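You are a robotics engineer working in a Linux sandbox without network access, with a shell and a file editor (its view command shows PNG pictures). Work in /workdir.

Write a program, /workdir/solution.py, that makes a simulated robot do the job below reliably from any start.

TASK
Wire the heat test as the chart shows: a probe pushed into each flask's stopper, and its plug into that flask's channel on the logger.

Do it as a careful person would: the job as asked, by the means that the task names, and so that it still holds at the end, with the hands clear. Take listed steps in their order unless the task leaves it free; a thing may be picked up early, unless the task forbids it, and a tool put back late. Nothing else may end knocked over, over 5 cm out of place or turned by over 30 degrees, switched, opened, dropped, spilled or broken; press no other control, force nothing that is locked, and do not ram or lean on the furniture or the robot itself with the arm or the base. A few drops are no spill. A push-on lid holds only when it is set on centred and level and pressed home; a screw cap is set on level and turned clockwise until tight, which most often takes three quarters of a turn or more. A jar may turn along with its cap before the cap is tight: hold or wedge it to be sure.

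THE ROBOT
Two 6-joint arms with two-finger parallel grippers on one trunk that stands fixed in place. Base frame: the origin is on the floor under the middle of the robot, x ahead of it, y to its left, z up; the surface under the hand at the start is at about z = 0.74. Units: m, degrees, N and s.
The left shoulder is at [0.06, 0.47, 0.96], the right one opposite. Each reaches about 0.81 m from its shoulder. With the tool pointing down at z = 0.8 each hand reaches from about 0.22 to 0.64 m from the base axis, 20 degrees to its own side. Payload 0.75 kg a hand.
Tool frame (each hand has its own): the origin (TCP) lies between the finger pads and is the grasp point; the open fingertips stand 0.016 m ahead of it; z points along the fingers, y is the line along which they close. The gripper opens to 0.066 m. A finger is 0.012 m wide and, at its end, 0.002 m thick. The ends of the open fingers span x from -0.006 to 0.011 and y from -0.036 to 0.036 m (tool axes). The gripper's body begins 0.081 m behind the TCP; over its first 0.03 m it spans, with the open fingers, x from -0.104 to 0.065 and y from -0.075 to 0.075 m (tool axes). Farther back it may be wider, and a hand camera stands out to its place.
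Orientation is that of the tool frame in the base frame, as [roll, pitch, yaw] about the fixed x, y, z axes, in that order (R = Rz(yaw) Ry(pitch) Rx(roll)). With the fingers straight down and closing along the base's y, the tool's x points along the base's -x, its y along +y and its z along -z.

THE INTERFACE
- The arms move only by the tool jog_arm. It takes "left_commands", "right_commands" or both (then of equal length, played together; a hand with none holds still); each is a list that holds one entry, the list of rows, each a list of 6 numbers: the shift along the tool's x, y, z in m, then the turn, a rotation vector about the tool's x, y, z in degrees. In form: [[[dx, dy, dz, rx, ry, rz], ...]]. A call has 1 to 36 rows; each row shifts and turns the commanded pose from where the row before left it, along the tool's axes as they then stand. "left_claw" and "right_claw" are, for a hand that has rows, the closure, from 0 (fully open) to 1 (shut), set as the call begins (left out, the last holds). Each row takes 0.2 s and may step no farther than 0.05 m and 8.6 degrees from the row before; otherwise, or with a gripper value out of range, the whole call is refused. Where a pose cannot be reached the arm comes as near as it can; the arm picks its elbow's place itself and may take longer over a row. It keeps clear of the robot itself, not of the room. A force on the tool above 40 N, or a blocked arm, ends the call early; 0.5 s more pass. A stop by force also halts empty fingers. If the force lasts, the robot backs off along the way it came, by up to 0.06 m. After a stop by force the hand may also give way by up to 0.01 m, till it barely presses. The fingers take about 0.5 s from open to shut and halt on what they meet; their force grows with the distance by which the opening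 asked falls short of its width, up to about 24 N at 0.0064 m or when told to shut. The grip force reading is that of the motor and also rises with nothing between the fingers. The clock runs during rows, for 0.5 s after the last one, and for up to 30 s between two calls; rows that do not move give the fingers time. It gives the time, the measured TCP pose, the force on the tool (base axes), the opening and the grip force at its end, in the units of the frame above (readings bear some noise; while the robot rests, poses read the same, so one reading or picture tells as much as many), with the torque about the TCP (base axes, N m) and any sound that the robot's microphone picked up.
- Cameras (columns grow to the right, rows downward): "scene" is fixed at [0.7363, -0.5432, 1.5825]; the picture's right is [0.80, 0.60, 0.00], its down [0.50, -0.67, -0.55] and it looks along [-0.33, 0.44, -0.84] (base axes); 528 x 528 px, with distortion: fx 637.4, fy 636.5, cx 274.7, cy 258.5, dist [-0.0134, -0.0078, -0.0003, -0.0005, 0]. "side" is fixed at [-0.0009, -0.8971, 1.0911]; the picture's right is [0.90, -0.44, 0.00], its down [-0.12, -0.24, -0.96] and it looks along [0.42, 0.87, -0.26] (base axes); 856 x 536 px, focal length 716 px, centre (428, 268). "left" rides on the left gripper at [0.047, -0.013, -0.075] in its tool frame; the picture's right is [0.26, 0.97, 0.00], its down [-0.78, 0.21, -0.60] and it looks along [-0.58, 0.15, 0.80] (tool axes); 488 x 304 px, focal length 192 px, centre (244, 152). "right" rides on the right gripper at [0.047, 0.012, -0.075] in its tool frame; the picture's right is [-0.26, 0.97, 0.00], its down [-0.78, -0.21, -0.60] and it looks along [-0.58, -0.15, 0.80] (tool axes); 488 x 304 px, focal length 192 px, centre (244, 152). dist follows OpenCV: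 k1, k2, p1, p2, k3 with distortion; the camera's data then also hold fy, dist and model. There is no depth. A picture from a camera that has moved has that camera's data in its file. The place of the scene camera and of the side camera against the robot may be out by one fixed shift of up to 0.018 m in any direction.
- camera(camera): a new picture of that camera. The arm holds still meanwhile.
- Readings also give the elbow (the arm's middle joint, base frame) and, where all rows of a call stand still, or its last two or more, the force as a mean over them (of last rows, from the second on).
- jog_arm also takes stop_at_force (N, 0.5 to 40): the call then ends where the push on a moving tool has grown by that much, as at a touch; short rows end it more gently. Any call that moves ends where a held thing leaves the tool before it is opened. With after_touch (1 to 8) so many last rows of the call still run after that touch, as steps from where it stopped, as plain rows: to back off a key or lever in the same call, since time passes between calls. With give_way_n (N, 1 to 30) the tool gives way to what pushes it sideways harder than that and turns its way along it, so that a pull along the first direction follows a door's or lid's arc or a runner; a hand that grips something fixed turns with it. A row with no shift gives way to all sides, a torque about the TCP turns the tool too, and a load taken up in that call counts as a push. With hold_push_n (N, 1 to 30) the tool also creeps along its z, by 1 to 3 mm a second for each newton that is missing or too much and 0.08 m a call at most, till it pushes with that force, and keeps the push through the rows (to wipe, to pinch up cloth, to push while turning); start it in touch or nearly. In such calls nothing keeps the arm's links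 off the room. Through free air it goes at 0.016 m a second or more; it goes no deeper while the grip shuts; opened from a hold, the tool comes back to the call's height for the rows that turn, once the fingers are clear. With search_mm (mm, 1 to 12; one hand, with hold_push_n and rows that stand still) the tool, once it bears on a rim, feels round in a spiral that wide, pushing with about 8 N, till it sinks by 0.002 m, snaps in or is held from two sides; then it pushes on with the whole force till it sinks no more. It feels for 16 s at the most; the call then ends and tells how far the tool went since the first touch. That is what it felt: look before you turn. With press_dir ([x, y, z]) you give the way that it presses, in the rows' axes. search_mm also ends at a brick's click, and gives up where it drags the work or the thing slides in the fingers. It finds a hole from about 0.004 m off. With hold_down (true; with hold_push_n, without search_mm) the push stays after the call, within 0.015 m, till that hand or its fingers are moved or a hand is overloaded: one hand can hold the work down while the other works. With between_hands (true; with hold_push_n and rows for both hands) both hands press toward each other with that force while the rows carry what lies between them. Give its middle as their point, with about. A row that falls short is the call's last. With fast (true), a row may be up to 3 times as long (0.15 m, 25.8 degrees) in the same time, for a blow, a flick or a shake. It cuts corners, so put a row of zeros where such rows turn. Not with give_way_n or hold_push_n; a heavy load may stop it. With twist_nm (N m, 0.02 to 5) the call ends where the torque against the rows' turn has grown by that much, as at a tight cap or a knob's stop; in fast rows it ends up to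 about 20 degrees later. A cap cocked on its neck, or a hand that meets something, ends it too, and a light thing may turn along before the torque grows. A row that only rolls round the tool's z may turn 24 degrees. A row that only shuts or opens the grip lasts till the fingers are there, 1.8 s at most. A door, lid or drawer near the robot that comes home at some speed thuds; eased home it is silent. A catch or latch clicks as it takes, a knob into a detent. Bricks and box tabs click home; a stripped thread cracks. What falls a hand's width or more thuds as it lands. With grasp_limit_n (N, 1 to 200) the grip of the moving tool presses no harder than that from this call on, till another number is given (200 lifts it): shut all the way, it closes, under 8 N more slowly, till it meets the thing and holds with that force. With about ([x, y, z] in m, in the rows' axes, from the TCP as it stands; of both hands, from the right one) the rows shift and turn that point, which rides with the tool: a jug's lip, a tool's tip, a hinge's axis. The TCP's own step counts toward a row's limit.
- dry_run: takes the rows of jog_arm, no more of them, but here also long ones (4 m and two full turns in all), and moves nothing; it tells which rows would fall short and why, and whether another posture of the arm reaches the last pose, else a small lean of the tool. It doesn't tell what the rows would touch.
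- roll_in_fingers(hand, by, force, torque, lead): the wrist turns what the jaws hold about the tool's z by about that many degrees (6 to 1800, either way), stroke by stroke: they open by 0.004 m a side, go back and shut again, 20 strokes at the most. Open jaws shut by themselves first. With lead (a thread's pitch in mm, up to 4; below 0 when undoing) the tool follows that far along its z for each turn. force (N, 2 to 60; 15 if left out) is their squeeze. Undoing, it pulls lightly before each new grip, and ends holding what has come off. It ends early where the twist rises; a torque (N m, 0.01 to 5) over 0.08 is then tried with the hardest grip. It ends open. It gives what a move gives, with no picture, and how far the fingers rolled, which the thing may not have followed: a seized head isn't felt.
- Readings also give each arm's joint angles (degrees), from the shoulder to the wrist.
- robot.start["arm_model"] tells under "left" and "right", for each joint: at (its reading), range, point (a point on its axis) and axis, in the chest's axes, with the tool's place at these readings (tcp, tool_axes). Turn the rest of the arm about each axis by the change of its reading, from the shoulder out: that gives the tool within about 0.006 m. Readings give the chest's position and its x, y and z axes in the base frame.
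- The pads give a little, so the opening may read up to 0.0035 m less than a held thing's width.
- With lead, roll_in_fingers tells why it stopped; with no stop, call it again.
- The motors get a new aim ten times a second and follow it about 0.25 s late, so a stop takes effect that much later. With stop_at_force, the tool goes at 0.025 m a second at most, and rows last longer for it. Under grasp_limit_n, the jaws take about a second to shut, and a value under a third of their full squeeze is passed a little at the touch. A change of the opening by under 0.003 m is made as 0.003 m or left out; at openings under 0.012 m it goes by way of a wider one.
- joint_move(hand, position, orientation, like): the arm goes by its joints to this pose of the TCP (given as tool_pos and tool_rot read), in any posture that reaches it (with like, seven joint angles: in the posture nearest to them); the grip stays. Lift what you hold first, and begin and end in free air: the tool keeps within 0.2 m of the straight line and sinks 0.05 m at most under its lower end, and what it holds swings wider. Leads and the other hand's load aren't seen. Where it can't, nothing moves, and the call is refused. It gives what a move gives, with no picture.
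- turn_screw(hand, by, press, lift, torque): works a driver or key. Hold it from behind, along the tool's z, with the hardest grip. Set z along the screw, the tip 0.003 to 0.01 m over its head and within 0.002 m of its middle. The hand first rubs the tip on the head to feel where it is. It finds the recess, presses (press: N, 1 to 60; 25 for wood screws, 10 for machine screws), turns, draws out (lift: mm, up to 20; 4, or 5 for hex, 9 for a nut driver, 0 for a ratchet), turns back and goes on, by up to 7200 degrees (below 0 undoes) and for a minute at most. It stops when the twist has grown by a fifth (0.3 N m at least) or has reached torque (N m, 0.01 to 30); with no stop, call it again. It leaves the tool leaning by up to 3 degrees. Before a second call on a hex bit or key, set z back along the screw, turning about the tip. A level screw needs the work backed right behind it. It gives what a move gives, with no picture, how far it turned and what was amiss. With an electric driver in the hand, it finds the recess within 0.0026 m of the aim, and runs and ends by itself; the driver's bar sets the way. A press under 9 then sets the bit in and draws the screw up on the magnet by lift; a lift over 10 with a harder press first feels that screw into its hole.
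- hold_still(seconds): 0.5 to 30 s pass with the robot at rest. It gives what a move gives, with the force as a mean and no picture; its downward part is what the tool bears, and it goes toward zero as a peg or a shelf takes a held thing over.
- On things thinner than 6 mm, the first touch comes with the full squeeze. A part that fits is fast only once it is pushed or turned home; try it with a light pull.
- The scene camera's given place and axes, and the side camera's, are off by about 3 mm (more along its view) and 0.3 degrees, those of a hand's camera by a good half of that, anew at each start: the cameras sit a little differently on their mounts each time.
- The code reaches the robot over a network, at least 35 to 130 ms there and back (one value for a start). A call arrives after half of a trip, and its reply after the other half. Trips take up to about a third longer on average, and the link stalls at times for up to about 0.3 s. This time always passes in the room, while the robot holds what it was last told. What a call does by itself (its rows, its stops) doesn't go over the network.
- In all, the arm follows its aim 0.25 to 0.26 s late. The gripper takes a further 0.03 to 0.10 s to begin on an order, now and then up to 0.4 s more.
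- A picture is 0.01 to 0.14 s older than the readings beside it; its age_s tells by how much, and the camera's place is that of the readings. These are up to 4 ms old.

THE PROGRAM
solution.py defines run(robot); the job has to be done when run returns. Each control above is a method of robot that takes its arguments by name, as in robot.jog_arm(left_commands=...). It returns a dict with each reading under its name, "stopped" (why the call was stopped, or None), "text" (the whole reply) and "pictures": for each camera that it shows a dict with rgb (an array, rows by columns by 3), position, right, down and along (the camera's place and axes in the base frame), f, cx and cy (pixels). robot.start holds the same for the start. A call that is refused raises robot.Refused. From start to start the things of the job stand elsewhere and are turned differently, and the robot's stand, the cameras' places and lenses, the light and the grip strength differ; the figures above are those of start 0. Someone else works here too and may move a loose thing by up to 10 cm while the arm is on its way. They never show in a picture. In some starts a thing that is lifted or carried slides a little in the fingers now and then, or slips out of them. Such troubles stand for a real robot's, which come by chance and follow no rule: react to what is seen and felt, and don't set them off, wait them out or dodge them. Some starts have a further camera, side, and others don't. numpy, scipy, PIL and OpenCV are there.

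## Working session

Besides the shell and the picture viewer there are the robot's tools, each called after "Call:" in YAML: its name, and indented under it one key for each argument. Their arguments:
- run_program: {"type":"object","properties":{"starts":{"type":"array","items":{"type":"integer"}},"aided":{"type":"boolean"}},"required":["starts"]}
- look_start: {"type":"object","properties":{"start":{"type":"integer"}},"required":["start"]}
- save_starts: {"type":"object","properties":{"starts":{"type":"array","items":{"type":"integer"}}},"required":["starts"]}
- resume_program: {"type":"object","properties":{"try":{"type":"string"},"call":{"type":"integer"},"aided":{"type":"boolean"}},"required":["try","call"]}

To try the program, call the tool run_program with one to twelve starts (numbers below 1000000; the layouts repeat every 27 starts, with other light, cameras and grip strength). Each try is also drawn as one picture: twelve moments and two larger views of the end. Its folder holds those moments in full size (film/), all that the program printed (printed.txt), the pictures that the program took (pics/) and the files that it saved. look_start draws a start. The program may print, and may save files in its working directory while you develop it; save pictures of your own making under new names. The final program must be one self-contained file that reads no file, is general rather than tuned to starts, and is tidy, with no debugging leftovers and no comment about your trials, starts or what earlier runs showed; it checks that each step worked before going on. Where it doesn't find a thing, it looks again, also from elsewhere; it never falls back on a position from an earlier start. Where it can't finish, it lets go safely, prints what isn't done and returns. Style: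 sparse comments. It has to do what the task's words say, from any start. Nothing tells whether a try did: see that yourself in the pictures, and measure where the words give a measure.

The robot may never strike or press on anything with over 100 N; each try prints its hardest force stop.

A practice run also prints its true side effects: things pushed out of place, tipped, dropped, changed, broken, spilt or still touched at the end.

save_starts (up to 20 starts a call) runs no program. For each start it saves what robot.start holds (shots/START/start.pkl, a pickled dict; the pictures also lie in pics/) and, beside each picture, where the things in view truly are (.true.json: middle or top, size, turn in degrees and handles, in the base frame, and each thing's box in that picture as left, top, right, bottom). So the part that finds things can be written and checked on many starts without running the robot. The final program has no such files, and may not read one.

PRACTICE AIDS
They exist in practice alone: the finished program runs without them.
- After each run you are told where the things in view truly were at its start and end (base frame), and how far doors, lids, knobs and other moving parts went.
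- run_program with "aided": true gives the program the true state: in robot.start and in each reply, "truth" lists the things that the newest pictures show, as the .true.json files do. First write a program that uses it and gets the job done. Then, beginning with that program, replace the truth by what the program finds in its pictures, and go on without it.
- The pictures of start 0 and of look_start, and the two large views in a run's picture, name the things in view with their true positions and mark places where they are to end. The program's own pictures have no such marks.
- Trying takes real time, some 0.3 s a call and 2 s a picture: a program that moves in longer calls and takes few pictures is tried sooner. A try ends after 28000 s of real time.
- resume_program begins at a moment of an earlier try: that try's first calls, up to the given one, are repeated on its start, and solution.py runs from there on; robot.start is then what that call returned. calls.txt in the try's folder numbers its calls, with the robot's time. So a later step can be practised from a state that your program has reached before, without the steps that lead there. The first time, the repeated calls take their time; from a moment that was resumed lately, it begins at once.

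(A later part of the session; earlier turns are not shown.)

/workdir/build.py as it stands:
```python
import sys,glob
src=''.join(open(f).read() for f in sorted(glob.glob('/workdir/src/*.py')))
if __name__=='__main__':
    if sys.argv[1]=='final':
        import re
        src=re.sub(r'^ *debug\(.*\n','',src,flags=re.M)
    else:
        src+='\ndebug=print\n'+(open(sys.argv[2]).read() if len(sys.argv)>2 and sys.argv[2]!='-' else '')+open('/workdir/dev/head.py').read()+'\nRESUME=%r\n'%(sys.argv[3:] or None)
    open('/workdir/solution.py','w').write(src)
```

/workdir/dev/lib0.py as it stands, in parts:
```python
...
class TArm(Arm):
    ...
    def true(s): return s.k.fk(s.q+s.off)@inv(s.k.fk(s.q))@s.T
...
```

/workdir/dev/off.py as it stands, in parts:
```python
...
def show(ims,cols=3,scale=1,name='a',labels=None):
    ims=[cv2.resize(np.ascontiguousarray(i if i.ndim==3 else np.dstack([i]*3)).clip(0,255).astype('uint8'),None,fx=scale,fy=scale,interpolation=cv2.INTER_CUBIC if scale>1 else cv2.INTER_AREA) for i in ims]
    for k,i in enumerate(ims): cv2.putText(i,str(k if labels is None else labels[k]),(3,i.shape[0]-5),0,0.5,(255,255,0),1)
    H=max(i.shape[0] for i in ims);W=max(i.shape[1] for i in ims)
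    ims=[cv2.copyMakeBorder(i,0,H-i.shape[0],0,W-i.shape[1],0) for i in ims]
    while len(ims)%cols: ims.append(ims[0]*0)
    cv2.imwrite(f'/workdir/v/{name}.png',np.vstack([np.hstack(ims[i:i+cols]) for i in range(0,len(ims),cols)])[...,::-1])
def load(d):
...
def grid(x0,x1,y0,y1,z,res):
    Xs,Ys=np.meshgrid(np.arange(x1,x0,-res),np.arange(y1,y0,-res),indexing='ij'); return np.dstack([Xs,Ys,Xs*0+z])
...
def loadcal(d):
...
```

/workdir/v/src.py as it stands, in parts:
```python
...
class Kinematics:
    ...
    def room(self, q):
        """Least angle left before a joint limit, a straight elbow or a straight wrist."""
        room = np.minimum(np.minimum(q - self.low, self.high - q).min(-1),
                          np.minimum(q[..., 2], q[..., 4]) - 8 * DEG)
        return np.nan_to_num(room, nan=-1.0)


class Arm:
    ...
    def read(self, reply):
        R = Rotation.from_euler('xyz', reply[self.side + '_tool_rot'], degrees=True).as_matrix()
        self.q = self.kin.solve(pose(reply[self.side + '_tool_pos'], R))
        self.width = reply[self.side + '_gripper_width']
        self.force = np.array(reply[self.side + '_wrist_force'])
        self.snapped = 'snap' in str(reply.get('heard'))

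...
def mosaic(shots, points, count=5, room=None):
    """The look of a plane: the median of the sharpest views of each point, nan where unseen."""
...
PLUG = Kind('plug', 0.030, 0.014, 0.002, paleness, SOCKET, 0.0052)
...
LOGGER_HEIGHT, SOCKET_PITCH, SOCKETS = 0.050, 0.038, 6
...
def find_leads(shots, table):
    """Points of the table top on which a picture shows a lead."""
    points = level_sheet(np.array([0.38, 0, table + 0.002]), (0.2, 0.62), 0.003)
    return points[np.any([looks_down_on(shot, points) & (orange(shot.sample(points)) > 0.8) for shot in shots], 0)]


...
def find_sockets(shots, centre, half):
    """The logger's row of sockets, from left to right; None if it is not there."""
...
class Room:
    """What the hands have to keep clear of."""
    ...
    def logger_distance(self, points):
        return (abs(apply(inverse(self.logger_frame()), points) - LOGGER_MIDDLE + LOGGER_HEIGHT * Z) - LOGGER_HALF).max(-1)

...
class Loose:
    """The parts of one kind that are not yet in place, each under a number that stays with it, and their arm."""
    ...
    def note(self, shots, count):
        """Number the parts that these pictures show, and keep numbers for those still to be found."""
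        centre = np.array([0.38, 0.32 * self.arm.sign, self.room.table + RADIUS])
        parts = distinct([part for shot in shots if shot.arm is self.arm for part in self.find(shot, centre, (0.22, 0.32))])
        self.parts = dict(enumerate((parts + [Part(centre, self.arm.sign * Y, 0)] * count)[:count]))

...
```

```bash
cd /workdir && cat src/i_job.py; cat dev/head.py; cat dev/jump.py; cat dev/e10_body.py
```

```text
# x, y, z, yaw, tilt and bank of the left hand; the right one mirrors them.
SURVEY = [(0.30, 0.20, 1.05, 0, -10, 0), (0.40, 0.16, 1.04, -30, -15, 0), (0.42, 0.14, 1.00, -15, 20, 0),
          (0.34, 0.20, 1.00, 10, 35, 0), (0.42, 0.30, 1.08, -35, 30, 0), (0.36, 0.36, 1.12, -40, 0, -20),
          (0.42, 0.40, 1.02, 0, -15, 0), (0.28, 0.40, 1.00, 20, -20, 0), (0.30, 0.30, 0.98, -70, -35, 0),
          (0.38, 0.26, 1.00, -90, -45, 0), (0.36, 0.18, 1.06, -90, -20, 20), (0.30, 0.14, 1.10, -45, 5, 15)]


def sweep(arm, offset):
    """Pictures of the table from many sides."""
    arm.jaws(arm.OPENING)
    shots = [arm.shoot()]
    for x, y, z, yaw, tilt, bank in SURVEY:
        R = aimed(arm.sign * yaw * DEG, tilt * DEG, arm.sign * bank * DEG)
        q = arm.solve(pose(np.add([x, y, z], offset) * [1, arm.sign, 1], R))
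        if arm.kin.room(q) > -4 * DEG:
            arm.move(q, 0.035)
            shots.append(arm.shoot())
    return shots


def attempt(step, *args):
    """Run a step that the job can do without."""
    try:
        step(*args)
    except Trouble as trouble:
        print(f'Going on although {trouble}.')


class Job:
    def __init__(self, robot):
        self.arms = self.left, self.right = [Arm(robot, side) for side in ('left', 'right')]
        self.room = Room(self.arms)
        self.probes = self.plugs = None
        self.wiring = []
        self.partner = {}
        self.plugged = {}
        self.tries = Counter()
        self.undone = []

    def survey(self):
        """Calibrate both arms, find the logger, the flasks and the leads, and read the chart."""
        for arm in self.arms:
            arm.move(arm.solve(parked(arm)), 0.035)
        for offset in ((0, 0, 0), (0.015, -0.03, 0.01), (-0.02, 0.03, 0.015), (0, -0.06, 0.02)):
            self.room, shots = Room(self.arms), []
            for arm in self.arms:
                shots += sweep(arm, offset)
                self.room.park(arm)
            try:
                return self.understand(shots)
            except Trouble as trouble:
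                print(f'Looking again: {trouble}.')
        raise Trouble('the bench could not be made out')

    def understand(self, shots):
        room, points = self.room, calibrate(self.arms, shots)
        room.sockets = find_sockets(shots, np.array([0.52, -0.08, room.table + LOGGER_HEIGHT]), (0.17, 0.42))
        if room.sockets is None:
            raise Trouble('the logger was not found')
        room.table = np.median(room.sockets[:, 2]) - LOGGER_HEIGHT
        holes = find_flasks(shots, np.array([0.54, 0.22, room.table + FLASK_HEIGHT]), (0.16, 0.36))
        room.holes = sorted(holes, key=lambda hole: length(hole - room.sockets[0]))
        room.chart = find_chart(points, room.logger_frame())
        room.marks = top_marks(shots, room.logger_frame(), 0.14)[0]
        room.clutter = find_clutter(shots, room.table)
        self.wiring = read_chart(shots, room)
        self.probes, self.plugs = Loose(room, PROBE, self.left), Loose(room, PLUG, self.right)
        for loose in (self.probes, self.plugs):
            loose.note(shots, len(self.wiring))
        debug('table', room.table, 'wiring', np.array(self.wiring).T.tolist(), [[p.centre[:2].round(3).tolist() for p in l.parts.values()] for l in (self.probes, self.plugs)])

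    def tether(self, probe):
        """Where the other end of a probe's lead is held fast, if it is."""
        for socket, number in self.plugged.items():
            if number == probe:
                return self.room.sockets[socket] + (PLUG.body + BOOT) * Z
        return self.plugs.where() if self.plugs.held else None

    def next_plug(self):
        """The plug in sight whose lead lies farthest back, unless another lead runs along it or it has given trouble."""
        plugs = self.plugs

        def cost(number):
            centre = plugs.parts[number].centre
            crowded = any(lead_distance(centre, other) < 0.02 for other in plugs.others(number))
            back = self.probes.parts[self.partner[number]].centre[0] + 0.08 if number in self.partner else centre[0]
            return 0.1 * crowded + 0.04 * self.tries[number] + plugs.awkward(number) - back

        if not plugs.scan([]) and not plugs.scan(plugs.parts):
            raise Trouble('a plug was not found')
        return min(plugs.seen, key=cost)

    def tug(self):
        """Lift the held plug until one probe follows; returns that probe's number."""
        probes, plugs = self.probes, self.plugs
        free = [n for n in probes.parts if n not in self.partner.values()]
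        if len(free) == 1:
            return free[0]
        for rise in (0.05, 0.04, 0.04, 0.03, 0.03):
            before, known = dict(probes.parts), probes.seen
            away = unit((plugs.where() - np.mean([before[n].centre for n in free], 0)) * [0.3, 1, 0])
            plugs.carry(shifted(self.right.tool(), 0.018 * away + rise * Z))
            known = known & probes.scan(free)
            gone = {n: (probes.parts[n].centre - before[n].centre) @ away for n in free}
            first, second = sorted(free, key=gone.get)[::-1][:2]
            if known >= {first, second} and gone[second] > max(0.009, 0.4 * gone[first]):
                self.tries[plugs.held.number] += 4
                raise Trouble('another lead lies on the one that was lifted')
            if known >= set(free) and 0.009 < gone[first] < 0.06 and gone[second] < 0.4 * gone[first]:
                return first
        plugs.failed[plugs.held.number].append(plugs.held.grasp)
        raise Trouble('no single probe followed a plug')

    def draw_out(self, probe):
        """Move the held plug out of the other hand's way, and pull its probe into the open if it lies awkwardly."""
        probes, plugs = self.probes, self.plugs
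        aside, height = probes.parts[probe].centre[1] - 0.48, self.room.table + 0.08
        if plugs.where()[1] > aside + 0.03:
            plugs.carry(plugs.outward([0.34, aside, height]))
        probes.locate(probe)
        for _ in range(2):
            x, y, _ = probes.parts[probe].centre
            stays_near = length([x, y - 0.06] - self.left.kin.shoulder[:2]) < 0.62
            if probes.awkward(probe) and (stays_near or not probes.plan(probe, False)):
                front = 0.28 if x > 0.36 else 0.42
                plugs.carry(plugs.outward([front, y - np.sqrt(max((SPAN + 0.14) ** 2 - (x - front) ** 2, 0)), height]))
                probes.locate(probe)

    def carry_lead(self, probe_pose, plug_pose):
        """Carry both ends of a lead in turns, the probe going ahead as far as the lead allows."""

        def apart(left, right):
            return length((self.left.tool(left) - self.right.tool(right))[:3, 3])

        probe_way, plug_way = self.probes.way(probe_pose, plug_pose[:3, 3]), self.plugs.way(plug_pose, self.probes.where())
        while probe_way or plug_way:
            if probe_way and plug_way:
                ahead = apart(probe_way[0], self.right.q) < max(SPAN + 0.01, apart(self.left.q, plug_way[0]))
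            else:
                ahead = bool(probe_way)
            loose, way = (self.probes, probe_way) if ahead else (self.plugs, plug_way)
            loose.arm.move(way.pop(0), 0.022)
            debug('  carry', loose.kind.name, loose.where().round(2), round(length(self.probes.where() - self.plugs.where()), 2), loose.arm.force)
            loose.check_lead()

    def plug_in(self, socket):
        """Take a lead by both ends; the probe is held out, so that the lead hangs clear of the logger."""
        room, probes, plugs = self.room, self.probes, self.plugs
        probes.scan(probes.parts)
        room.follow_logger(self.right)
        plug = self.next_plug()
        self.tries[plug] += 1
        plugs.take(plug)
        if plug not in self.partner:
            self.partner[plug] = self.tug()
            debug('partner', self.partner)
        probe, fitting = self.partner[plug], plugs.fitting(socket)
        self.draw_out(probe)
        probes.take(probe, plugs.where(), working=False)
        anchor = fitting.spot + (PLUG.body + BOOT) * Z
        self.carry_lead(plan_hold_out(room, self.left, probes.held.grasp, anchor), fitting.hovering())
        home = plugs.insert(fitting, socket, probes.where())
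        self.plugged[socket] = probe
        attempt(room.park, self.right)
        return home

    def probe_in(self, socket, flask):
        probes, probe = self.probes, self.plugged[socket]
        tether = self.tether(probe)
        if not probes.held:
            probes.locate(probe)
        probes.take(probe, tether)
        fitting = probes.fitting(flask)
        fitting.swing_in(tether)
        return probes.insert(fitting, flask, tether)

    def free_hands(self):
        """Put down or let go of whatever the fingers have."""
        for loose in (self.probes, self.plugs):
            for _ in range(3):
                if loose.held:
                    attempt(loose.lay_down, self.tether(loose.held.number) if loose is self.probes else None)
            if loose.held or loose.arm.width < GAPE - 0.005:
                attempt(loose.release)
            attempt(self.room.rise, loose.arm)

    def persist(self, what, step, *args):
        """Try a step until it works, and note it if it does not."""
        for _ in range(8):
            try:
                if step(*args):
                    return
                break
            except Trouble as trouble:
                print(f'Trying again with {what}: {trouble}.')
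                self.free_hands()
        self.undone.append(what)

    def wire(self):
        for socket, flask in self.wiring:
            self.plugs.prepare(socket)
            self.probes.prepare(flask)
            if any(kind is PROBE and index > flask for kind, index in self.room.standing):
                attempt(clear_stopper, self.room, self.left, self.room.holes[flask])
                self.free_hands()
            self.persist(f'the plug for socket {socket + 1}', self.plug_in, socket)
            if socket in self.plugged:
                self.persist(f'the probe for socket {socket + 1}', self.probe_in, socket, flask)
        for arm in self.arms:
            attempt(self.room.park, arm)


def run(robot):
    job = Job(robot)
    try:
        job.survey()
    except Trouble as trouble:
        print(f'Nothing is wired: {trouble}.')
        return
    job.wire()
    print('Not done: ' + ', '.join(job.undone) + '.' if job.undone else 'All leads are wired as the chart shows.')


import sys, pickle, time, traceback
np.set_printoptions(precision=4, suppress=True, linewidth=200)
class Rec:
    def __init__(s, robot):
        s.r = robot; s.start = robot.start; s.Refused = robot.Refused; s.log = []; s.npic = 0; s.old = []
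        if RESUME:
            s.start, log = pickle.load(open('/workdir/runs/%s/rec.pkl' % RESUME[0], 'rb')); s.old = log[:int(RESUME[1])]
    def __getattr__(s, name):
        def call(**kw):
            assert len(s.log) < globals().get('CAP', 1500), 'cap'
            if len(s.log) < len(s.old):
                entry = s.old[len(s.log)]; assert entry[0] == name, ('replay', len(s.log), entry[0], name); s.log.append(entry)
                if isinstance(entry[2], str): raise s.Refused(entry[2])
                for k, v in kw.items():
                    if k.endswith('commands') and (np.shape(v) != np.shape(entry[1][k]) or abs(np.array(v) - entry[1][k]).max() > 2e-3): print('REPLAY DIFFERS')
                r = dict(entry[2]); r['pictures'] = {k: {**p, 'rgb': cv2.imdecode(p['rgb'], 1)} for k, p in r['pictures'].items()}
                s.npic += bool(r['pictures']); s.last = r
                return r
            try: r = getattr(s.r, name)(**kw)
            except s.Refused as e:
                s.log.append((name, kw, str(e))); raise
            c = dict(r); c['pictures'] = {k: {**p, 'rgb': cv2.imencode('.png', np.asarray(p['rgb']))[1]} for k, p in (r.get('pictures') or {}).items()}
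            s.npic += bool(c['pictures']); s.log.append((name, kw, c)); s.last = r
            return r
        return call
_run = run
def run(robot):
    rec = Rec(robot); old = sys.stdout
    class Out:
        def __init__(s): s.f = open('out.txt', 'w', buffering=1); s.nl = True
        def write(s, t):
            if s.nl and t: s.f.write('[c%d p%d] ' % (len(rec.log), rec.npic))
            s.f.write(t); s.nl = t.endswith('\n') if t else s.nl
        def flush(s): pass
    sys.stdout = Out()
    try: _run(rec)
    except Exception: print(traceback.format_exc())
    finally:
        sys.stdout = old
        pickle.dump((rec.start, rec.log), open('rec.pkl', 'wb'))
        print('\n'.join(l[:130] for l in open('out.txt').read().split('\n') if re.search('] (Trying|Looking|Going|Not done|All leads|Traceback|Nothing)', l))[:700])
import re

def jump(job):
    rec=job.left.robot
    for entry in rec.old[len(rec.log):]:
        name,kw,rep=entry; rec.log.append(entry); rec.npic+=name=='camera'
        if name!='jog_arm' or isinstance(rep,str): continue
        for arm in job.arms:
            if arm.side+'_commands' in kw:
                T=arm.kin.tool(arm.aim)
                for row in kw[arm.side+'_commands'][0]: T=T@pose(row[:3],rotation(np.radians(row[3:])))
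                arm.read(rep); arm.aim=arm.q.copy() if rep['stopped'] else arm.kin.solve(T); arm.drag=np.zeros(6)
    print('jumped',[((a.aim-a.q)/DEG).round(1) for a in job.arms])
def side(job):
    try: job.left.robot.camera(camera='side')
    except job.left.robot.Refused: job.left.robot.camera(camera='scene')
def lead_over(room,arm,hole,yaw):
    ahead,aside=heading(yaw),heading(yaw+np.pi/2)
    pts=(level_sheet(hole,0.011,0.001)[None]+np.arange(0.002,0.045,0.001)[:,None,None,None]*Z).reshape(-1,3)
    pts=pts[length((pts-hole)[:,:2])<0.0105]
    seen=1
    for s in (-1,1):
        room.travel(arm,placed(0.016*Z,hole+0.05*Z-0.08*ahead+0.035*s*aside,aimed(yaw-s*15*DEG,45*DEG)))
        shot=arm.shoot(); seen=seen*orange(shot.sample(pts))*shot.sees(pts); print('sees',shot.sees(pts).mean())
    hit=pts[seen>0.5]; print('hit',len(hit),len(hit) and ((hit.mean(0)-hole)*1e3).round())
    return hit
def wire(self):
    jump(self)
    room,arm=self.room,self.left
    room.standing=[(PROBE,i) for i in (0,1,3,4)]+[(PLUG,i) for i in range(4)]
    hole=room.holes[2]; yaw=0; ahead=heading(yaw)
    hit=lead_over(room,arm,hole,yaw).mean(0)-hole
    R=aimed(yaw,45*DEG)
    at=lambda p: placed(0.006*Z,hole+p,R)
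    arm.jaws(0.04)
    room.travel(arm,at(hit+[-0.04,0,0.03]))
    arm.glide(at(hit),0.008); arm.shoot(); arm.jaws(0); print('width',arm.width); arm.shoot()
    for p in ((-0.02,0.018,0.012),(-0.028,0.022,-0.012)):
        arm.glide(at(np.array(p)),0.008); print(p,((apply(arm.tool(),0.006*Z)-hole)*1e3).round(),arm.force); arm.shoot()
    arm.jaws(0.02); arm.shoot()
    arm.glide(at(np.array([-0.07,0.022,0.02])))
    arm.jaws(arm.OPENING)
    lead_over(room,arm,hole,yaw); side(self)
Job.wire=wire
CAP=900
```

```bash
cd /workdir && ls runs | tail -30 && ls runs/041_start86 runs/041_start86/film | head -40 && cat dev/lg.sh && W=170 dev/lg.sh 41:86 56 330 'push|tap|aim|chamfer|marks|pin |hold |refind|spots' | head -120
```

```text
036_start98
037_start74
038_start74
039_start100
039_start101
039_start102
039_start103
039_start105
039_start106
039_start107
039_start124
039_start99
040_start126
040_start127
040_start128
040_start129
040_start130
040_start132
040_start133
040_start134
040_start151
041_start155
041_start182
041_start86
042_start153
042_start154
042_start160
042_start178
042_start209
042_start236
runs/041_start86:
calls.txt
film
film.png
out.txt
pics
printed.txt
rec.pkl
solution.py

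runs/041_start86/film:
00_0s.png
01_37s.png
02_106s.png
03_158s.png
04_226s.png
05_314s.png
06_485s.png
07_670s.png
08_871s.png
09_1017s.png
10_1194s.png
11_1329s.png
#!/bin/bash
# lg.sh RUN:START from to [grep -v pattern]
d=$(printf "runs/%03d_start%s" ${1%%:*} ${1##*:})
grep -v -E "${4:-push|marks|refind| down \[|width|hold |yaw|spots|tap }" /workdir/$d/out.txt | sed 's/  */ /g; s/\.0\b//g; s/-0\b\([],]\)/0\1/g' | awk -F'[c ]' -v a=$2 -v b=$3 '$2>=a&&$2<=b' | cut -c1-${W:-150}
[c56 p26] calibration 5056 2355 0.1488054934101557 
[c56 p26] [[ 0.2248 0.02 -0.0149 -1.1909 0.4092 0.3419 0.0547 0.0516 -0.0567 -0.902 -0.2563 -1.909 0.0757 -0.1091 -0.0576]
[c56 p26] socket row 0.4878569
[c56 p26] holes [0.174, 0.174, 0.168, 0.163, 0.154, 0.092, 0.065, 0.058]
[c56 p26] chart [0.98 0.97 0.98 0.98 0.99] 0.22 0.33
[c56 p26] table 0.7398904261052592 wiring [[0, 1, 2, 3, 5], [3, 1, 4, 0, 2]] [[[0.299, 0.285], [0.261, 0.404], [0.36, 0.369], [0.459, 0.319], [0.399, 0.384]], [[0.355, -0
[c56 p26] tilts plug [43, 46, 40]
[c56 p26] tilts probe [43, 46, 40]
[c58 p27] scan probe 1 looks; {0: [0, 1], 1: [0, 0], 2: [0, 0], 3: [0, -1], 4: [0, 0]} 5
[c60 p28] logger 0.87 [0. 0.] 0
[c62 p29] scan plug 1 looks; {0: [0, 0], 1: [0, 0], 2: [0, -1], 3: [0, 0], 4: [0, 0]} 5
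[c62 p29] plans None 6
[c62 p29] == grasp plug 4 [ 0.4995 -0.3291] [ 0.06 -1. ] [20. 0. 0.]
[c70 p31] down [ 1.1 0.9 -0.6] [-0.9 -0.5 2.1]
[c71 p31] width 0.0127
[c72 p31] lay plug 4 [ 0.4 -0.38] [ 0.26 -0.97] True
[c85 p32] scan plug 1 looks; {0: [0, 0], 1: [-1, 0], 2: [0, 0], 3: [0, -1], 4: [0, 5]} 5
[c85 p32] == grasp plug 4 [ 0.4005 -0.3749] [-0.09 -1. ] [40. 0. 0.]
[c98 p34] down [ 2.1 -11.9 0.3] [-0.8 2. -1.5]
[c99 p34] width 0.0127
[c105 p36] scan probe 2 looks; {0: [0, 0], 1: [0, 0], 2: [0, 0], 3: [7, -87], 4: [0, 0]} 5
[c108 p37] scan probe 1 looks; {0: [0, 0], 1: [0, 1], 2: [0, 1], 3: [-2, -27], 4: [0, 1]} 5
[c108 p37] partner {4: 3}
[c110 p38] yaw 10 slack [22.] gap [0.0057]
[c112 p39] scan probe 1 looks; {0: [0, 0], 1: [0, 0], 2: [0, 0], 3: [0, -1], 4: [0, 0]} 5
[c112 p39] plans 44 39
[c112 p39] == grasp probe 3 [0.4636 0.2031] [-0.06 1. ] [43. 21. -6.]
[c115 p40] Trying again with the plug for socket 1: a probe is not where it was.
[c115 p40] lay plug 4 [ 0.32 -0.36] [ 0. -1.] True
[c128 p41] scan probe 1 looks; {0: [1, -1], 1: [1, -2], 2: [0, -1], 3: [25, -8], 4: [0, -1]} 5
[c131 p42] logger 0.82 [-18. -28.] -2
[c133 p43] scan plug 1 looks; {0: [0, 1], 1: [0, 0], 2: [0, 1], 3: [0, 1], 4: [-3, 4]} 5
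[c133 p43] plans 17 14
[c133 p43] == grasp plug 1 [ 0.3953 -0.2404] [-0.01 -1. ] [40. 0. 0.]
[c141 p45] down [ 0.3 -0.1 -0.4] [-3.8 -3.4 2.3]
[c142 p45] width 0.0127
[c146 p46] scan probe 1 looks; {0: [-1, 1], 1: [0, 1], 2: [0, 1], 3: [-1, 1], 4: [1, -25]} 5
[c146 p46] partner {4: 3, 1: 4}
[c148 p47] yaw 0 slack [25.] gap [0.0115]
[c150 p48] scan probe 1 looks; {0: [0, 0], 1: [0, 1], 2: [0, 0], 3: [0, 0], 4: [0, 0]} 5
[c150 p48] plans 4 6
[c150 p48] == grasp probe 4 [0.3996 0.3571] [-0.01 1. ] [43. 0. 0.]
[c158 p50] down [0. 0.9 0.1] [-0.9 0.8 0.8]
[c159 p50] width 0.0132
[c161 p50] carry plug [ 0.43 -0.22 0.83] 0.58 [ 1.4 2.6 -2.1]
[c162 p50] carry plug [ 0.45 -0.17 0.86] 0.54 [ 1.4 1.4 -3.8]
[c163 p50] carry probe [0.41 0.37 0.81] 0.54 [ 0. 0.2 -3.9]
[c164 p50] carry plug [ 0.46 -0.12 0.9 ] 0.49 [ 1.3 2.4 -3.5]
[c165 p50] carry probe [0.41 0.38 0.86] 0.5 [ 0.5 -0.3 -3.7]
[c166 p50] carry probe [0.4 0.39 0.91] 0.51 [ 2.1 -1.2 -3.2]
[c167 p50] carry probe [0.39 0.41 0.96] 0.53 [ 1.3 -0.5 -2.2]
[c168 p50] carry plug [ 0.46 -0.06 0.94] 0.48 [ 0.5 1.1 -2.9]
[c169 p50] carry probe [0.37 0.43 1. ] 0.5 [ 2.1 -2. -2.5]
[c176 p53] tip moved 0.5 True True
[c176 p53] logger 0.62 [-2. 0.] -2
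[c176 p53] logger 0.57 [ 6. -2.] -2
[c176 p53] logger 0.39 [-10. 0.] -2
[c188 p54] mouth [-0.8 -0. -0. ] shift 0.3
[c212 p55] seat True 1.3
[c219 p58] yaw 10 slack [28.] gap [0.0122]
[c227 p61] tip moved 0.4 True True
[c239 p62] mouth [ 1. -0.6 -1.3] shift 0
[c269 p63] seat True 1
[c269 p63] tilts plug [43, 46, 40]
[c269 p63] tilts probe [43, 46, 40]
[c272 p64] over 0 1
[c274 p65] scan probe 1 looks; {0: [0, -1], 1: [0, -1], 2: [-1, -1], 3: [0, -1]} 4
[c276 p66] logger 0.78 [ 2. -2.] 0
[c278 p67] scan plug 1 looks; {0: [0, -1], 2: [0, -1], 3: [0, -1], 4: [-4, -1]} 4
[c278 p67] plans 4 6
[c278 p67] == grasp plug 4 [ 0.3122 -0.3574] [-0.38 -0.93] [43. 0. 0.]
[c286 p69] down [-0. 0.1 -0.4] [0. 1. 1.6]
[c287 p69] width 0.0127
[c290 p70] yaw 0 slack [30.] gap [0.009]
[c292 p71] scan probe 1 looks; {0: [0, 0], 1: [0, 0], 2: [0, 0], 3: [-1, 0]} 4
[c299 p74] scan probe 3 looks; {0: [1, 0], 1: [0, 0], 2: [2, 0], 3: [0, -44]} 4
[c302 p75] scan probe 1 looks; {0: [0, 0], 1: [0, 0], 2: [0, 1], 3: [-6, -35]} 4
[c302 p75] plans 67 48
[c302 p75] == grasp probe 3 [0.4814 0.1173] [0.33 0.95] [43. 21. -6.]
[c314 p77] down [-2.7 -0.4 0.1] [ 7.3 -11.6 1.6]
[c315 p77] width 0.0127
[c317 p77] carry plug [ 0.32 -0.44 0.82] 0.58 [-3.9 -1.8 2.5]
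[c318 p77] carry plug [ 0.36 -0.4 0.83] 0.53 [-3.5 -1.6 1.9]
[c319 p77] carry probe [0.47 0.11 0.8 ] 0.52 [ 3.1 -6. -3.2]
[c320 p77] carry plug [ 0.39 -0.35 0.84] 0.47 [-3.4 -2.4 1.7]
[c321 p77] carry probe [0.46 0.14 0.84] 0.5 [ 5.4 -13.1 -5.2]
[c322 p77] carry plug [ 0.41 -0.31 0.85] 0.45 [-6.2 -5.1 -0.9]
[c323 p77] carry probe [0.46 0.19 0.89] 0.5 [ 5. -9.6 -3.7]
[c324 p77] carry plug [ 0.43 -0.26 0.87] 0.45 [-5.7 -5.1 -2.5]
[c325 p77] carry probe [0.45 0.24 0.92] 0.49 [ 4.9 -9.2 -4.5]
[c326 p77] carry plug [ 0.45 -0.2 0.89] 0.44 [-6.1 -6. -3.6]
[c327 p77] carry probe [0.43 0.28 0.96] 0.49 [ 4.1 -9.7 -4. ]
[c328 p77] carry plug [ 0.45 -0.15 0.91] 0.44 [-6.4 -5.4 -3.2]
[c329 p77] carry probe [0.4 0.34 0.98] 0.49 [ 4.7 -6.5 -1.5]
[c330 p77] carry plug [ 0.46 -0.1 0.94] 0.44 [-3.4 -5.6 -1. ]
```

```bash
cd /workdir && ls runs/041_start86/pics | head -5; cat dev/pv.py; python3 dev/pv.py 1.5 2 41:86/28 41:86/66 41:86/67 41:86/74
```

```text
000_left.json
000_left.png
000_right.json
000_right.png
000_scene.json
# pv.py [scale cols] RUN:START/pic ...   (pic numbers as in out.txt)
exec(open('/workdir/dev/off.py').read())
a=sys.argv[1:]; scale,cols=float(a[0]),int(a[1]); ims=[]; R={}; lab=[]
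for t in a[2:]:
    if '/' in t: d,t=t.split('/')
    if d not in R: r=Replay(d); R[d]=r,[i for i,l in enumerate(r.log) if l[0]=='camera']
    r,idx=R[d]; ims.append(list(r.reply(idx[int(t)-1])['pictures'].values())[0]['rgb']); lab.append(d+'/'+t)
show(ims,cols,scale,labels=lab)
```

View /workdir/v/a.png

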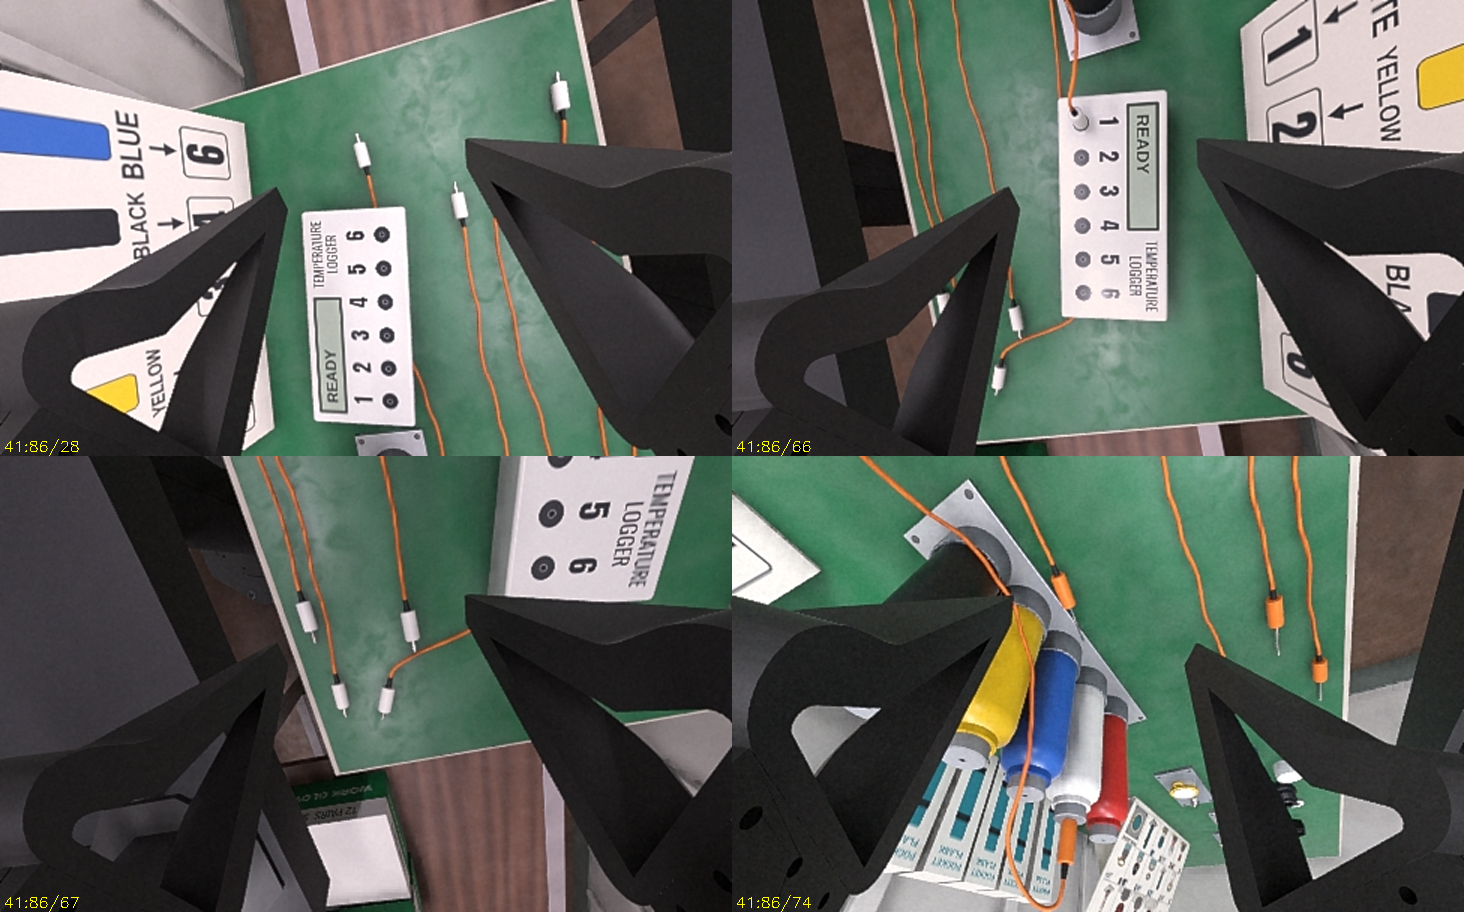

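```bash
cd /workdir && ls shots | tr '\n' ' '; ls shots/5 shots/5/pics 2>/dev/null; python3 - <<'E'
import json,glob
for s in (5,4,6):
    for f in glob.glob(f'/workdir/shots/{s}/**/*scene.true.json',recursive=True):
        d=json.load(open(f))
        for t in (d if isinstance(d,list) else d.get('things',d)):
            if 'logg' in str(t).lower(): print(s,str(t)[:400])
E
ls runs | grep -E "start(5|32|59|86|113)$"; cat runs/041_start86/printed.txt | head -40
```

```text
0 1 10 11 12 13 14 15 16 17 18 19 2 20 21 22 23 24 25 26 3 4 5 6 7 8 9 shots/5:
pics
start.pkl

shots/5/pics:
000_left.json
000_left.png
000_left.true.json
000_right.json
000_right.png
000_right.true.json
000_scene.json
000_scene.png
000_scene.true.json
000_side.json
000_side.png
000_side.true.json
5 {'name': 'logger plug', 'centre': [0.257, -0.243, 0.747], 'size': [0.015, 0.015, 0.056], 'yaw': 180.0, 'tilt': 90, 'foot_top_z': [0.737, 0.757], 'box': [375, 205, 387, 222]}
5 {'name': 'logger plug', 'centre': [0.266, -0.337, 0.747], 'size': [0.015, 0.015, 0.056], 'yaw': 177.0, 'tilt': 90, 'foot_top_z': [0.737, 0.757], 'box': [389, 177, 402, 193]}
5 {'name': 'logger plug', 'centre': [0.359, -0.278, 0.747], 'size': [0.015, 0.015, 0.056], 'yaw': 180.0, 'tilt': 90, 'foot_top_z': [0.737, 0.757], 'box': [346, 177, 358, 192]}
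5 {'name': 'logger plug', 'centre': [0.399, -0.24, 0.747], 'size': [0.015, 0.015, 0.056], 'yaw': 180.0, 'tilt': 90, 'foot_top_z': [0.737, 0.757]}
5 {'name': 'logger plug', 'centre': [0.502, -0.327, 0.747], 'size': [0.015, 0.015, 0.056], 'yaw': -176.0, 'tilt': 90, 'foot_top_z': [0.737, 0.757], 'box': [309, 139, 319, 152]}
4 {'name': 'logger plug', 'centre': [0.27, -0.27, 0.747], 'size': [0.015, 0.015, 0.056], 'yaw': -179.0, 'tilt': 90, 'foot_top_z': [0.737, 0.757], 'box': [168, 204, 185, 213]}
4 {'name': 'logger plug', 'centre': [0.32, -0.179, 0.747], 'size': [0.015, 0.015, 0.056], 'yaw': -179.0, 'tilt': 90, 'foot_top_z': [0.737, 0.757], 'box': [193, 231, 214, 240]}
4 {'name': 'logger plug', 'centre': [0.356, -0.177, 0.747], 'size': [0.015, 0.015, 0.056], 'yaw': 180.0, 'tilt': 90, 'foot_top_z': [0.737, 0.757], 'box': [187, 243, 209, 253]}
4 {'name': 'logger plug', 'centre': [0.357, -0.327, 0.747], 'size': [0.015, 0.015, 0.056], 'yaw': 176.0, 'tilt': 90, 'foot_top_z': [0.737, 0.757], 'box': [134, 226, 153, 235]}
4 {'name': 'logger plug', 'centre': [0.446, -0.254, 0.747], 'size': [0.015, 0.015, 0.056], 'yaw': 179.0, 'tilt': 90, 'foot_top_z': [0.737, 0.757], 'box': [143, 265, 165, 275]}
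6 {'name': 'logger plug', 'centre': [0.265, -0.27, 0.747], 'size': [0.015, 0.015, 0.056], 'yaw': 179.0, 'tilt': 90, 'foot_top_z': [0.737, 0.757], 'box': [84, 308, 108, 328]}
6 {'name': 'logger plug', 'centre': [0.302, -0.207, 0.747], 'size': [0.015, 0.015, 0.056], 'yaw': 179.0, 'tilt': 90, 'foot_top_z': [0.737, 0.757], 'box': [121, 301, 144, 320]}
6 {'name': 'logger plug', 'centre': [0.357, -0.231, 0.747], 'size': [0.015, 0.015, 0.056], 'yaw': 180.0, 'tilt': 90, 'foot_top_z': [0.737, 0.757], 'box': [130, 330, 154, 351]}
6 {'name': 'logger plug', 'centre': [0.397, -0.219, 0.747], 'size': [0.015, 0.015, 0.056], 'yaw': 180.0, 'tilt': 90, 'foot_top_z': [0.737, 0.757], 'box': [149, 341, 171, 363]}
6 {'name': 'logger plug', 'centre': [0.397, -0.329, 0.747], 'size': [0.015, 0.015, 0.056], 'yaw': 174.0, 'tilt': 90, 'foot_top_z': [0.737, 0.757], 'box': [103, 381, 128, 400]}
023_start5
024_start5
025_start5
026_start5
027_start5
028_start5
029_start5
030_start5
035_start59
041_start86
[c115 p40] Trying again with the plug for socket 1: a probe is not where it was.
[c338 p80] Trying again with the plug for socket 2: the logger has moved.
[c873 p162] Trying again with the plug for socket 6: the logger has moved.
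[c1033 p184] All leads are wired as the chart shows.
```

```bash
cd /workdir && python3 - <<'E'
import json,glob
d=json.load(open('/workdir/shots/5/pics/000_scene.true.json'))
print(set(t['name'] for t in d))
for t in d:
    if 'plug' not in t['name'] and 'probe' not in t['name']: print(str(t)[:220])
import cv2,numpy as np
a=cv2.imread('shots/5/pics/000_scene.png'); b=cv2.imread('shots/5/pics/000_side.png')
print(a.shape,b.shape)
a=cv2.resize(a,None,fx=1.6,fy=1.6,interpolation=cv2.INTER_CUBIC); b=cv2.resize(b,None,fx=a.shape[0]/b.shape[0],fy=a.shape[0]/b.shape[0],interpolation=cv2.INTER_CUBIC)
cv2.imwrite('v/a.png',np.hstack([a,b[:a.shape[0]]]))
E
```

```text
Traceback (most recent call last):
  File "<stdin>", line 3, in <module>
  File "<stdin>", line 3, in <genexpr>
TypeError: string indices must be integers, not 'str'
```

View /workdir/v/a.png

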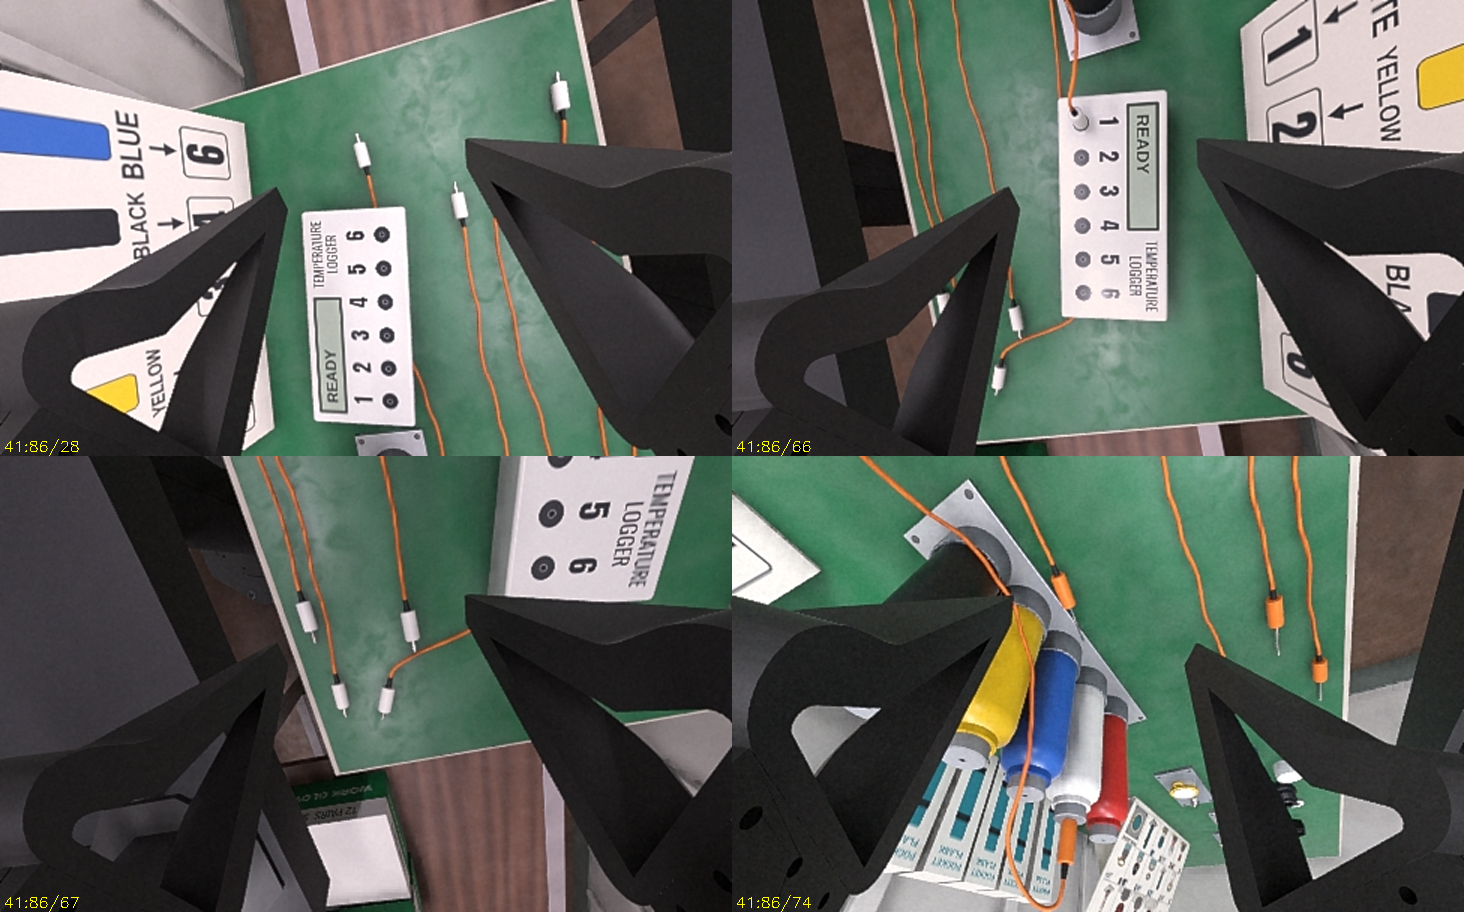

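```bash
cd /workdir && python3 - <<'E'
import json,glob
d=json.load(open('/workdir/shots/5/pics/000_scene.true.json'))
print(d.keys()); d=d['things']
print(set(t['name'] for t in d))
for t in d:
    if 'plug' not in t['name'] and 'probe' not in t['name']: print(str(t)[:180])
import cv2,numpy as np
a=cv2.imread('shots/5/pics/000_scene.png'); b=cv2.imread('shots/5/pics/000_side.png')
print(a.shape,b.shape)
a=cv2.resize(a,None,fx=1.3,fy=1.3,interpolation=cv2.INTER_CUBIC); b=cv2.resize(b,(int(b.shape[1]*a.shape[0]/b.shape[0]),a.shape[0]),interpolation=cv2.INTER_CUBIC)
cv2.imwrite('v/a.png',np.hstack([a,b]))
E
```

```text
dict_keys(['time_s', 'things'])
{'test flask', 'temperature probe', 'probe lead', 'logger plug'}
{'name': 'test flask', 'centre': [0.545, 0.218, 0.839], 'size': [0.058, 0.058, 0.186], 'yaw': -90.0, 'tilt': 0, 'foot_top_z': [0.746, 0.932], 'box': [145, 266, 186, 310]}
(528, 528, 3) (536, 856, 3)
```

View /workdir/v/a.png

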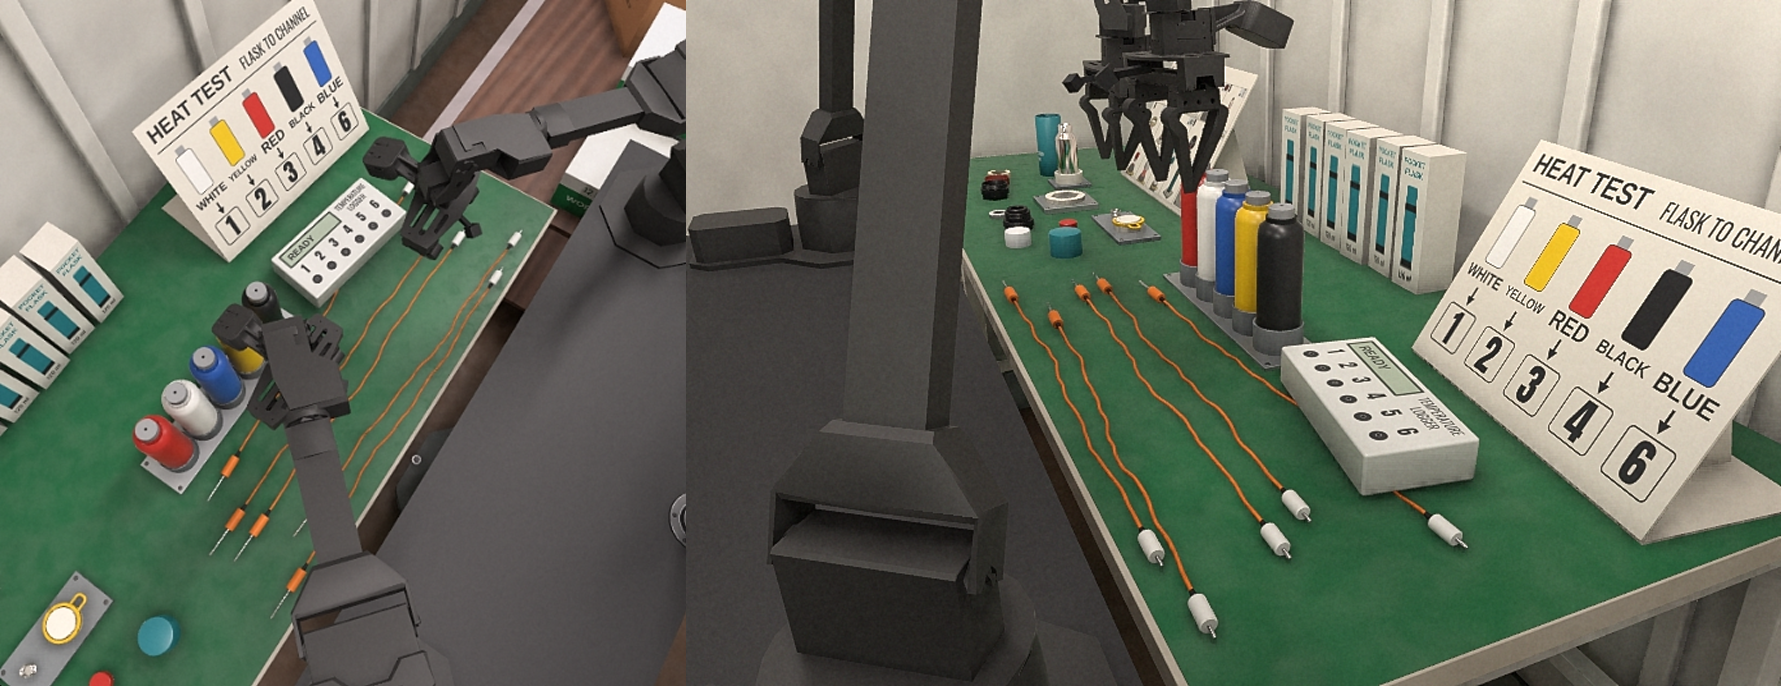

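```bash
cd /workdir && cat dev/off.py && ls runs | grep -E "^0(3[5-9]|4[0-2])" | tr '\n' ' '; ls dev/cal* 2>/dev/null | head -50
```

```text
import sys,glob,pickle,json,time
sys.path.insert(0,'/workdir')
from build import src
exec(compile(src,'/workdir/v/src.py','exec')); open('/workdir/v/src.py','w').write(src)
debug=print
np.set_printoptions(precision=4,suppress=True,linewidth=200)
class End(Exception): pass
class Replay:
    class Refused(Exception): pass
    def __init__(s,d):
        s.dir=glob.glob("/workdir/runs/"+(f"{int(d):03d}_*" if ":" not in str(d) else "%03d_start%s"%(int(d.split(":")[0]),d.split(":")[1])))[0]; s.start,s.log=pickle.load(open(s.dir+'/rec.pkl','rb')); s.i=0; s.npic=0
    def reply(s,i):
        r=s.log[i][2]
        if isinstance(r,str): raise s.Refused(r)
        r=dict(r); r['pictures']={k:{**p,'rgb':cv2.imdecode(p['rgb'],1)} for k,p in r['pictures'].items()}; return r
    def pics(s): return [(i,k,p) for i,l in enumerate(s.log) if l[0]=='camera' for k,p in s.reply(i)['pictures'].items()]
    def __getattr__(s,name):
        def call(**kw):
            if s.i>=len(s.log) or s.log[s.i][0]!=name: raise End((s.i,name))
            s.i+=1; s.npic+=name=='camera'; s.last=s.reply(s.i-1); return s.last
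        return call
def show(ims,cols=3,scale=1,name='a',labels=None):
    ims=[cv2.resize(np.ascontiguousarray(i if i.ndim==3 else np.dstack([i]*3)).clip(0,255).astype('uint8'),None,fx=scale,fy=scale,interpolation=cv2.INTER_CUBIC if scale>1 else cv2.INTER_AREA) for i in ims]
    for k,i in enumerate(ims): cv2.putText(i,str(k if labels is None else labels[k]),(3,i.shape[0]-5),0,0.5,(255,255,0),1)
    H=max(i.shape[0] for i in ims);W=max(i.shape[1] for i in ims)
    ims=[cv2.copyMakeBorder(i,0,H-i.shape[0],0,W-i.shape[1],0) for i in ims]
    while len(ims)%cols: ims.append(ims[0]*0)
    cv2.imwrite(f'/workdir/v/{name}.png',np.vstack([np.hstack(ims[i:i+cols]) for i in range(0,len(ims),cols)])[...,::-1])
def load(d):
    r=Replay(d); arms=[Arm(r,s) for s in('left','right')]; shots=[]
    for i,(name,kw,rep) in enumerate(r.log):
        if name=='camera' and kw['camera'] in('left','right'):
            a=arms[kw['camera']=='right']; p=r.reply(i)['pictures'][a.side]
            if a.mount is None: a.mount=inverse(a.kin.tool(a.q))@camera_pose(p)
            s=Shot(a,p); s.truth=rep.get('truth'); s.call=i; shots.append(s)
        elif isinstance(rep,dict) and 'left_tool_pos' in rep:
            for a in arms: a.read(rep)
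    return r,arms,shots
def grid(x0,x1,y0,y1,z,res):
    Xs,Ys=np.meshgrid(np.arange(x1,x0,-res),np.arange(y1,y0,-res),indexing='ij'); return np.dstack([Xs,Ys,Xs*0+z])
import io,contextlib,os
def loadcal(d):
    r,arms,shots=load(d); f=r.dir+'/cal.pkl'
    if os.path.exists(f):
        for a,c in zip(arms,pickle.load(open(f,'rb'))): a.calibration=c
    else:
        with contextlib.redirect_stdout(io.StringIO()): calibrate(arms,shots[:26])
        pickle.dump([a.calibration for a in arms],open(f,'wb'))
    for s in shots: s.locate()
    return r,arms,shots
035_start111 035_start59 035_start64 035_start65 035_start69 035_start74 035_start77 035_start83 035_start85 035_start93 036_start81 036_start87 036_start89 036_start94 036_start95 036_start97 036_start98 037_start74 038_start74 039_start100 039_start101 039_start102 039_start103 039_start105 039_start106 039_start107 039_start124 039_start99 040_start126 040_start127 040_start128 040_start129 040_start130 040_start132 040_start133 040_start134 040_start151 041_start155 041_start182 041_start86 042_start153 042_start154 042_start160 042_start178 042_start209 042_start236 dev/calls.py
```

```bash
cd /workdir && cat > dev/t70.py <<'E'
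exec(open('/workdir/dev/off.py').read())
debug=lambda *a:None
runs={}
for d in sorted(glob.glob('/workdir/runs/0[34]*_start*')):
    n,s=os.path.basename(d).split('_start')
    if int(n)>=33 and int(n) not in (37,38) and os.path.exists(d+'/rec.pkl'): runs[int(s)%27]=f'{int(n)}:{s}'
ims=[];lab=[]
for k in sorted(runs):
    r,arms,shots=loadcal(runs[k]); shots=shots[:26]; room=Room(arms)
    room.sockets=find_sockets(shots, np.array([0.52, -0.08, room.table + LOGGER_HEIGHT]), (0.17, 0.42))
    room.table=np.median(room.sockets[:,2])-LOGGER_HEIGHT
    pl=Loose(room,PLUG,arms[1]); pl.note(shots,5)
    leads=find_leads(shots,room.table)
    d=room.logger_distance(leads+0.01*Z)
    geo=min(room.logger_distance(p.centre+0.01*Z-np.linspace(0,0.4,21)[:,None]*p.axis).min() for p in pl.parts.values())
    print(k,runs[k],'near',(d<0.004).sum(),(d<0.01).sum(),round(d.min()*1e3),'geo',round(geo*1e3),flush=True)
    g=grid(0.3,0.62,-0.45,0.2,room.table+0.002,0.002)
    ims.append(np.nan_to_num(mosaic([s for s in shots if s.origin[0]<0.45],g))); lab.append(k)
show(ims,5,1,labels=lab)
E
time python3 dev/t70.py
```

```text
0 36:81 near 0 0 44 geo 44
1 34:82 near 0 15 6 geo 18
2 35:83 near 10 18 -3 geo -2
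3 35:111 near 0 0 22 geo 34
4 35:85 near 30 63 0 geo 3
5 41:86 near 10 25 1 geo -29
6 36:87 near 0 0 24 geo 30
7 34:88 near 0 0 72 geo 75
8 36:89 near 0 0 42 geo 50
9 34:63 near 0 0 13 geo 18
10 35:64 near 0 0 24 geo 28
11 35:65 near 70 150 -1 geo 4
12 35:93 near 3 15 1 geo -3
13 36:94 near 0 0 13 geo 20
14 36:95 near 1 23 4 geo 7
15 35:69 near 0 0 26 geo 30
16 42:178 near 13 53 -2 geo 2
17 36:98 near 0 0 22 geo 26
18 42:153 near 39 49 -2 geo -7
19 42:154 near 0 0 27 geo 32
Still running in the background as job /tmp/bash_jobs.1000/82e5d23a3c4e (pid 13327).
```

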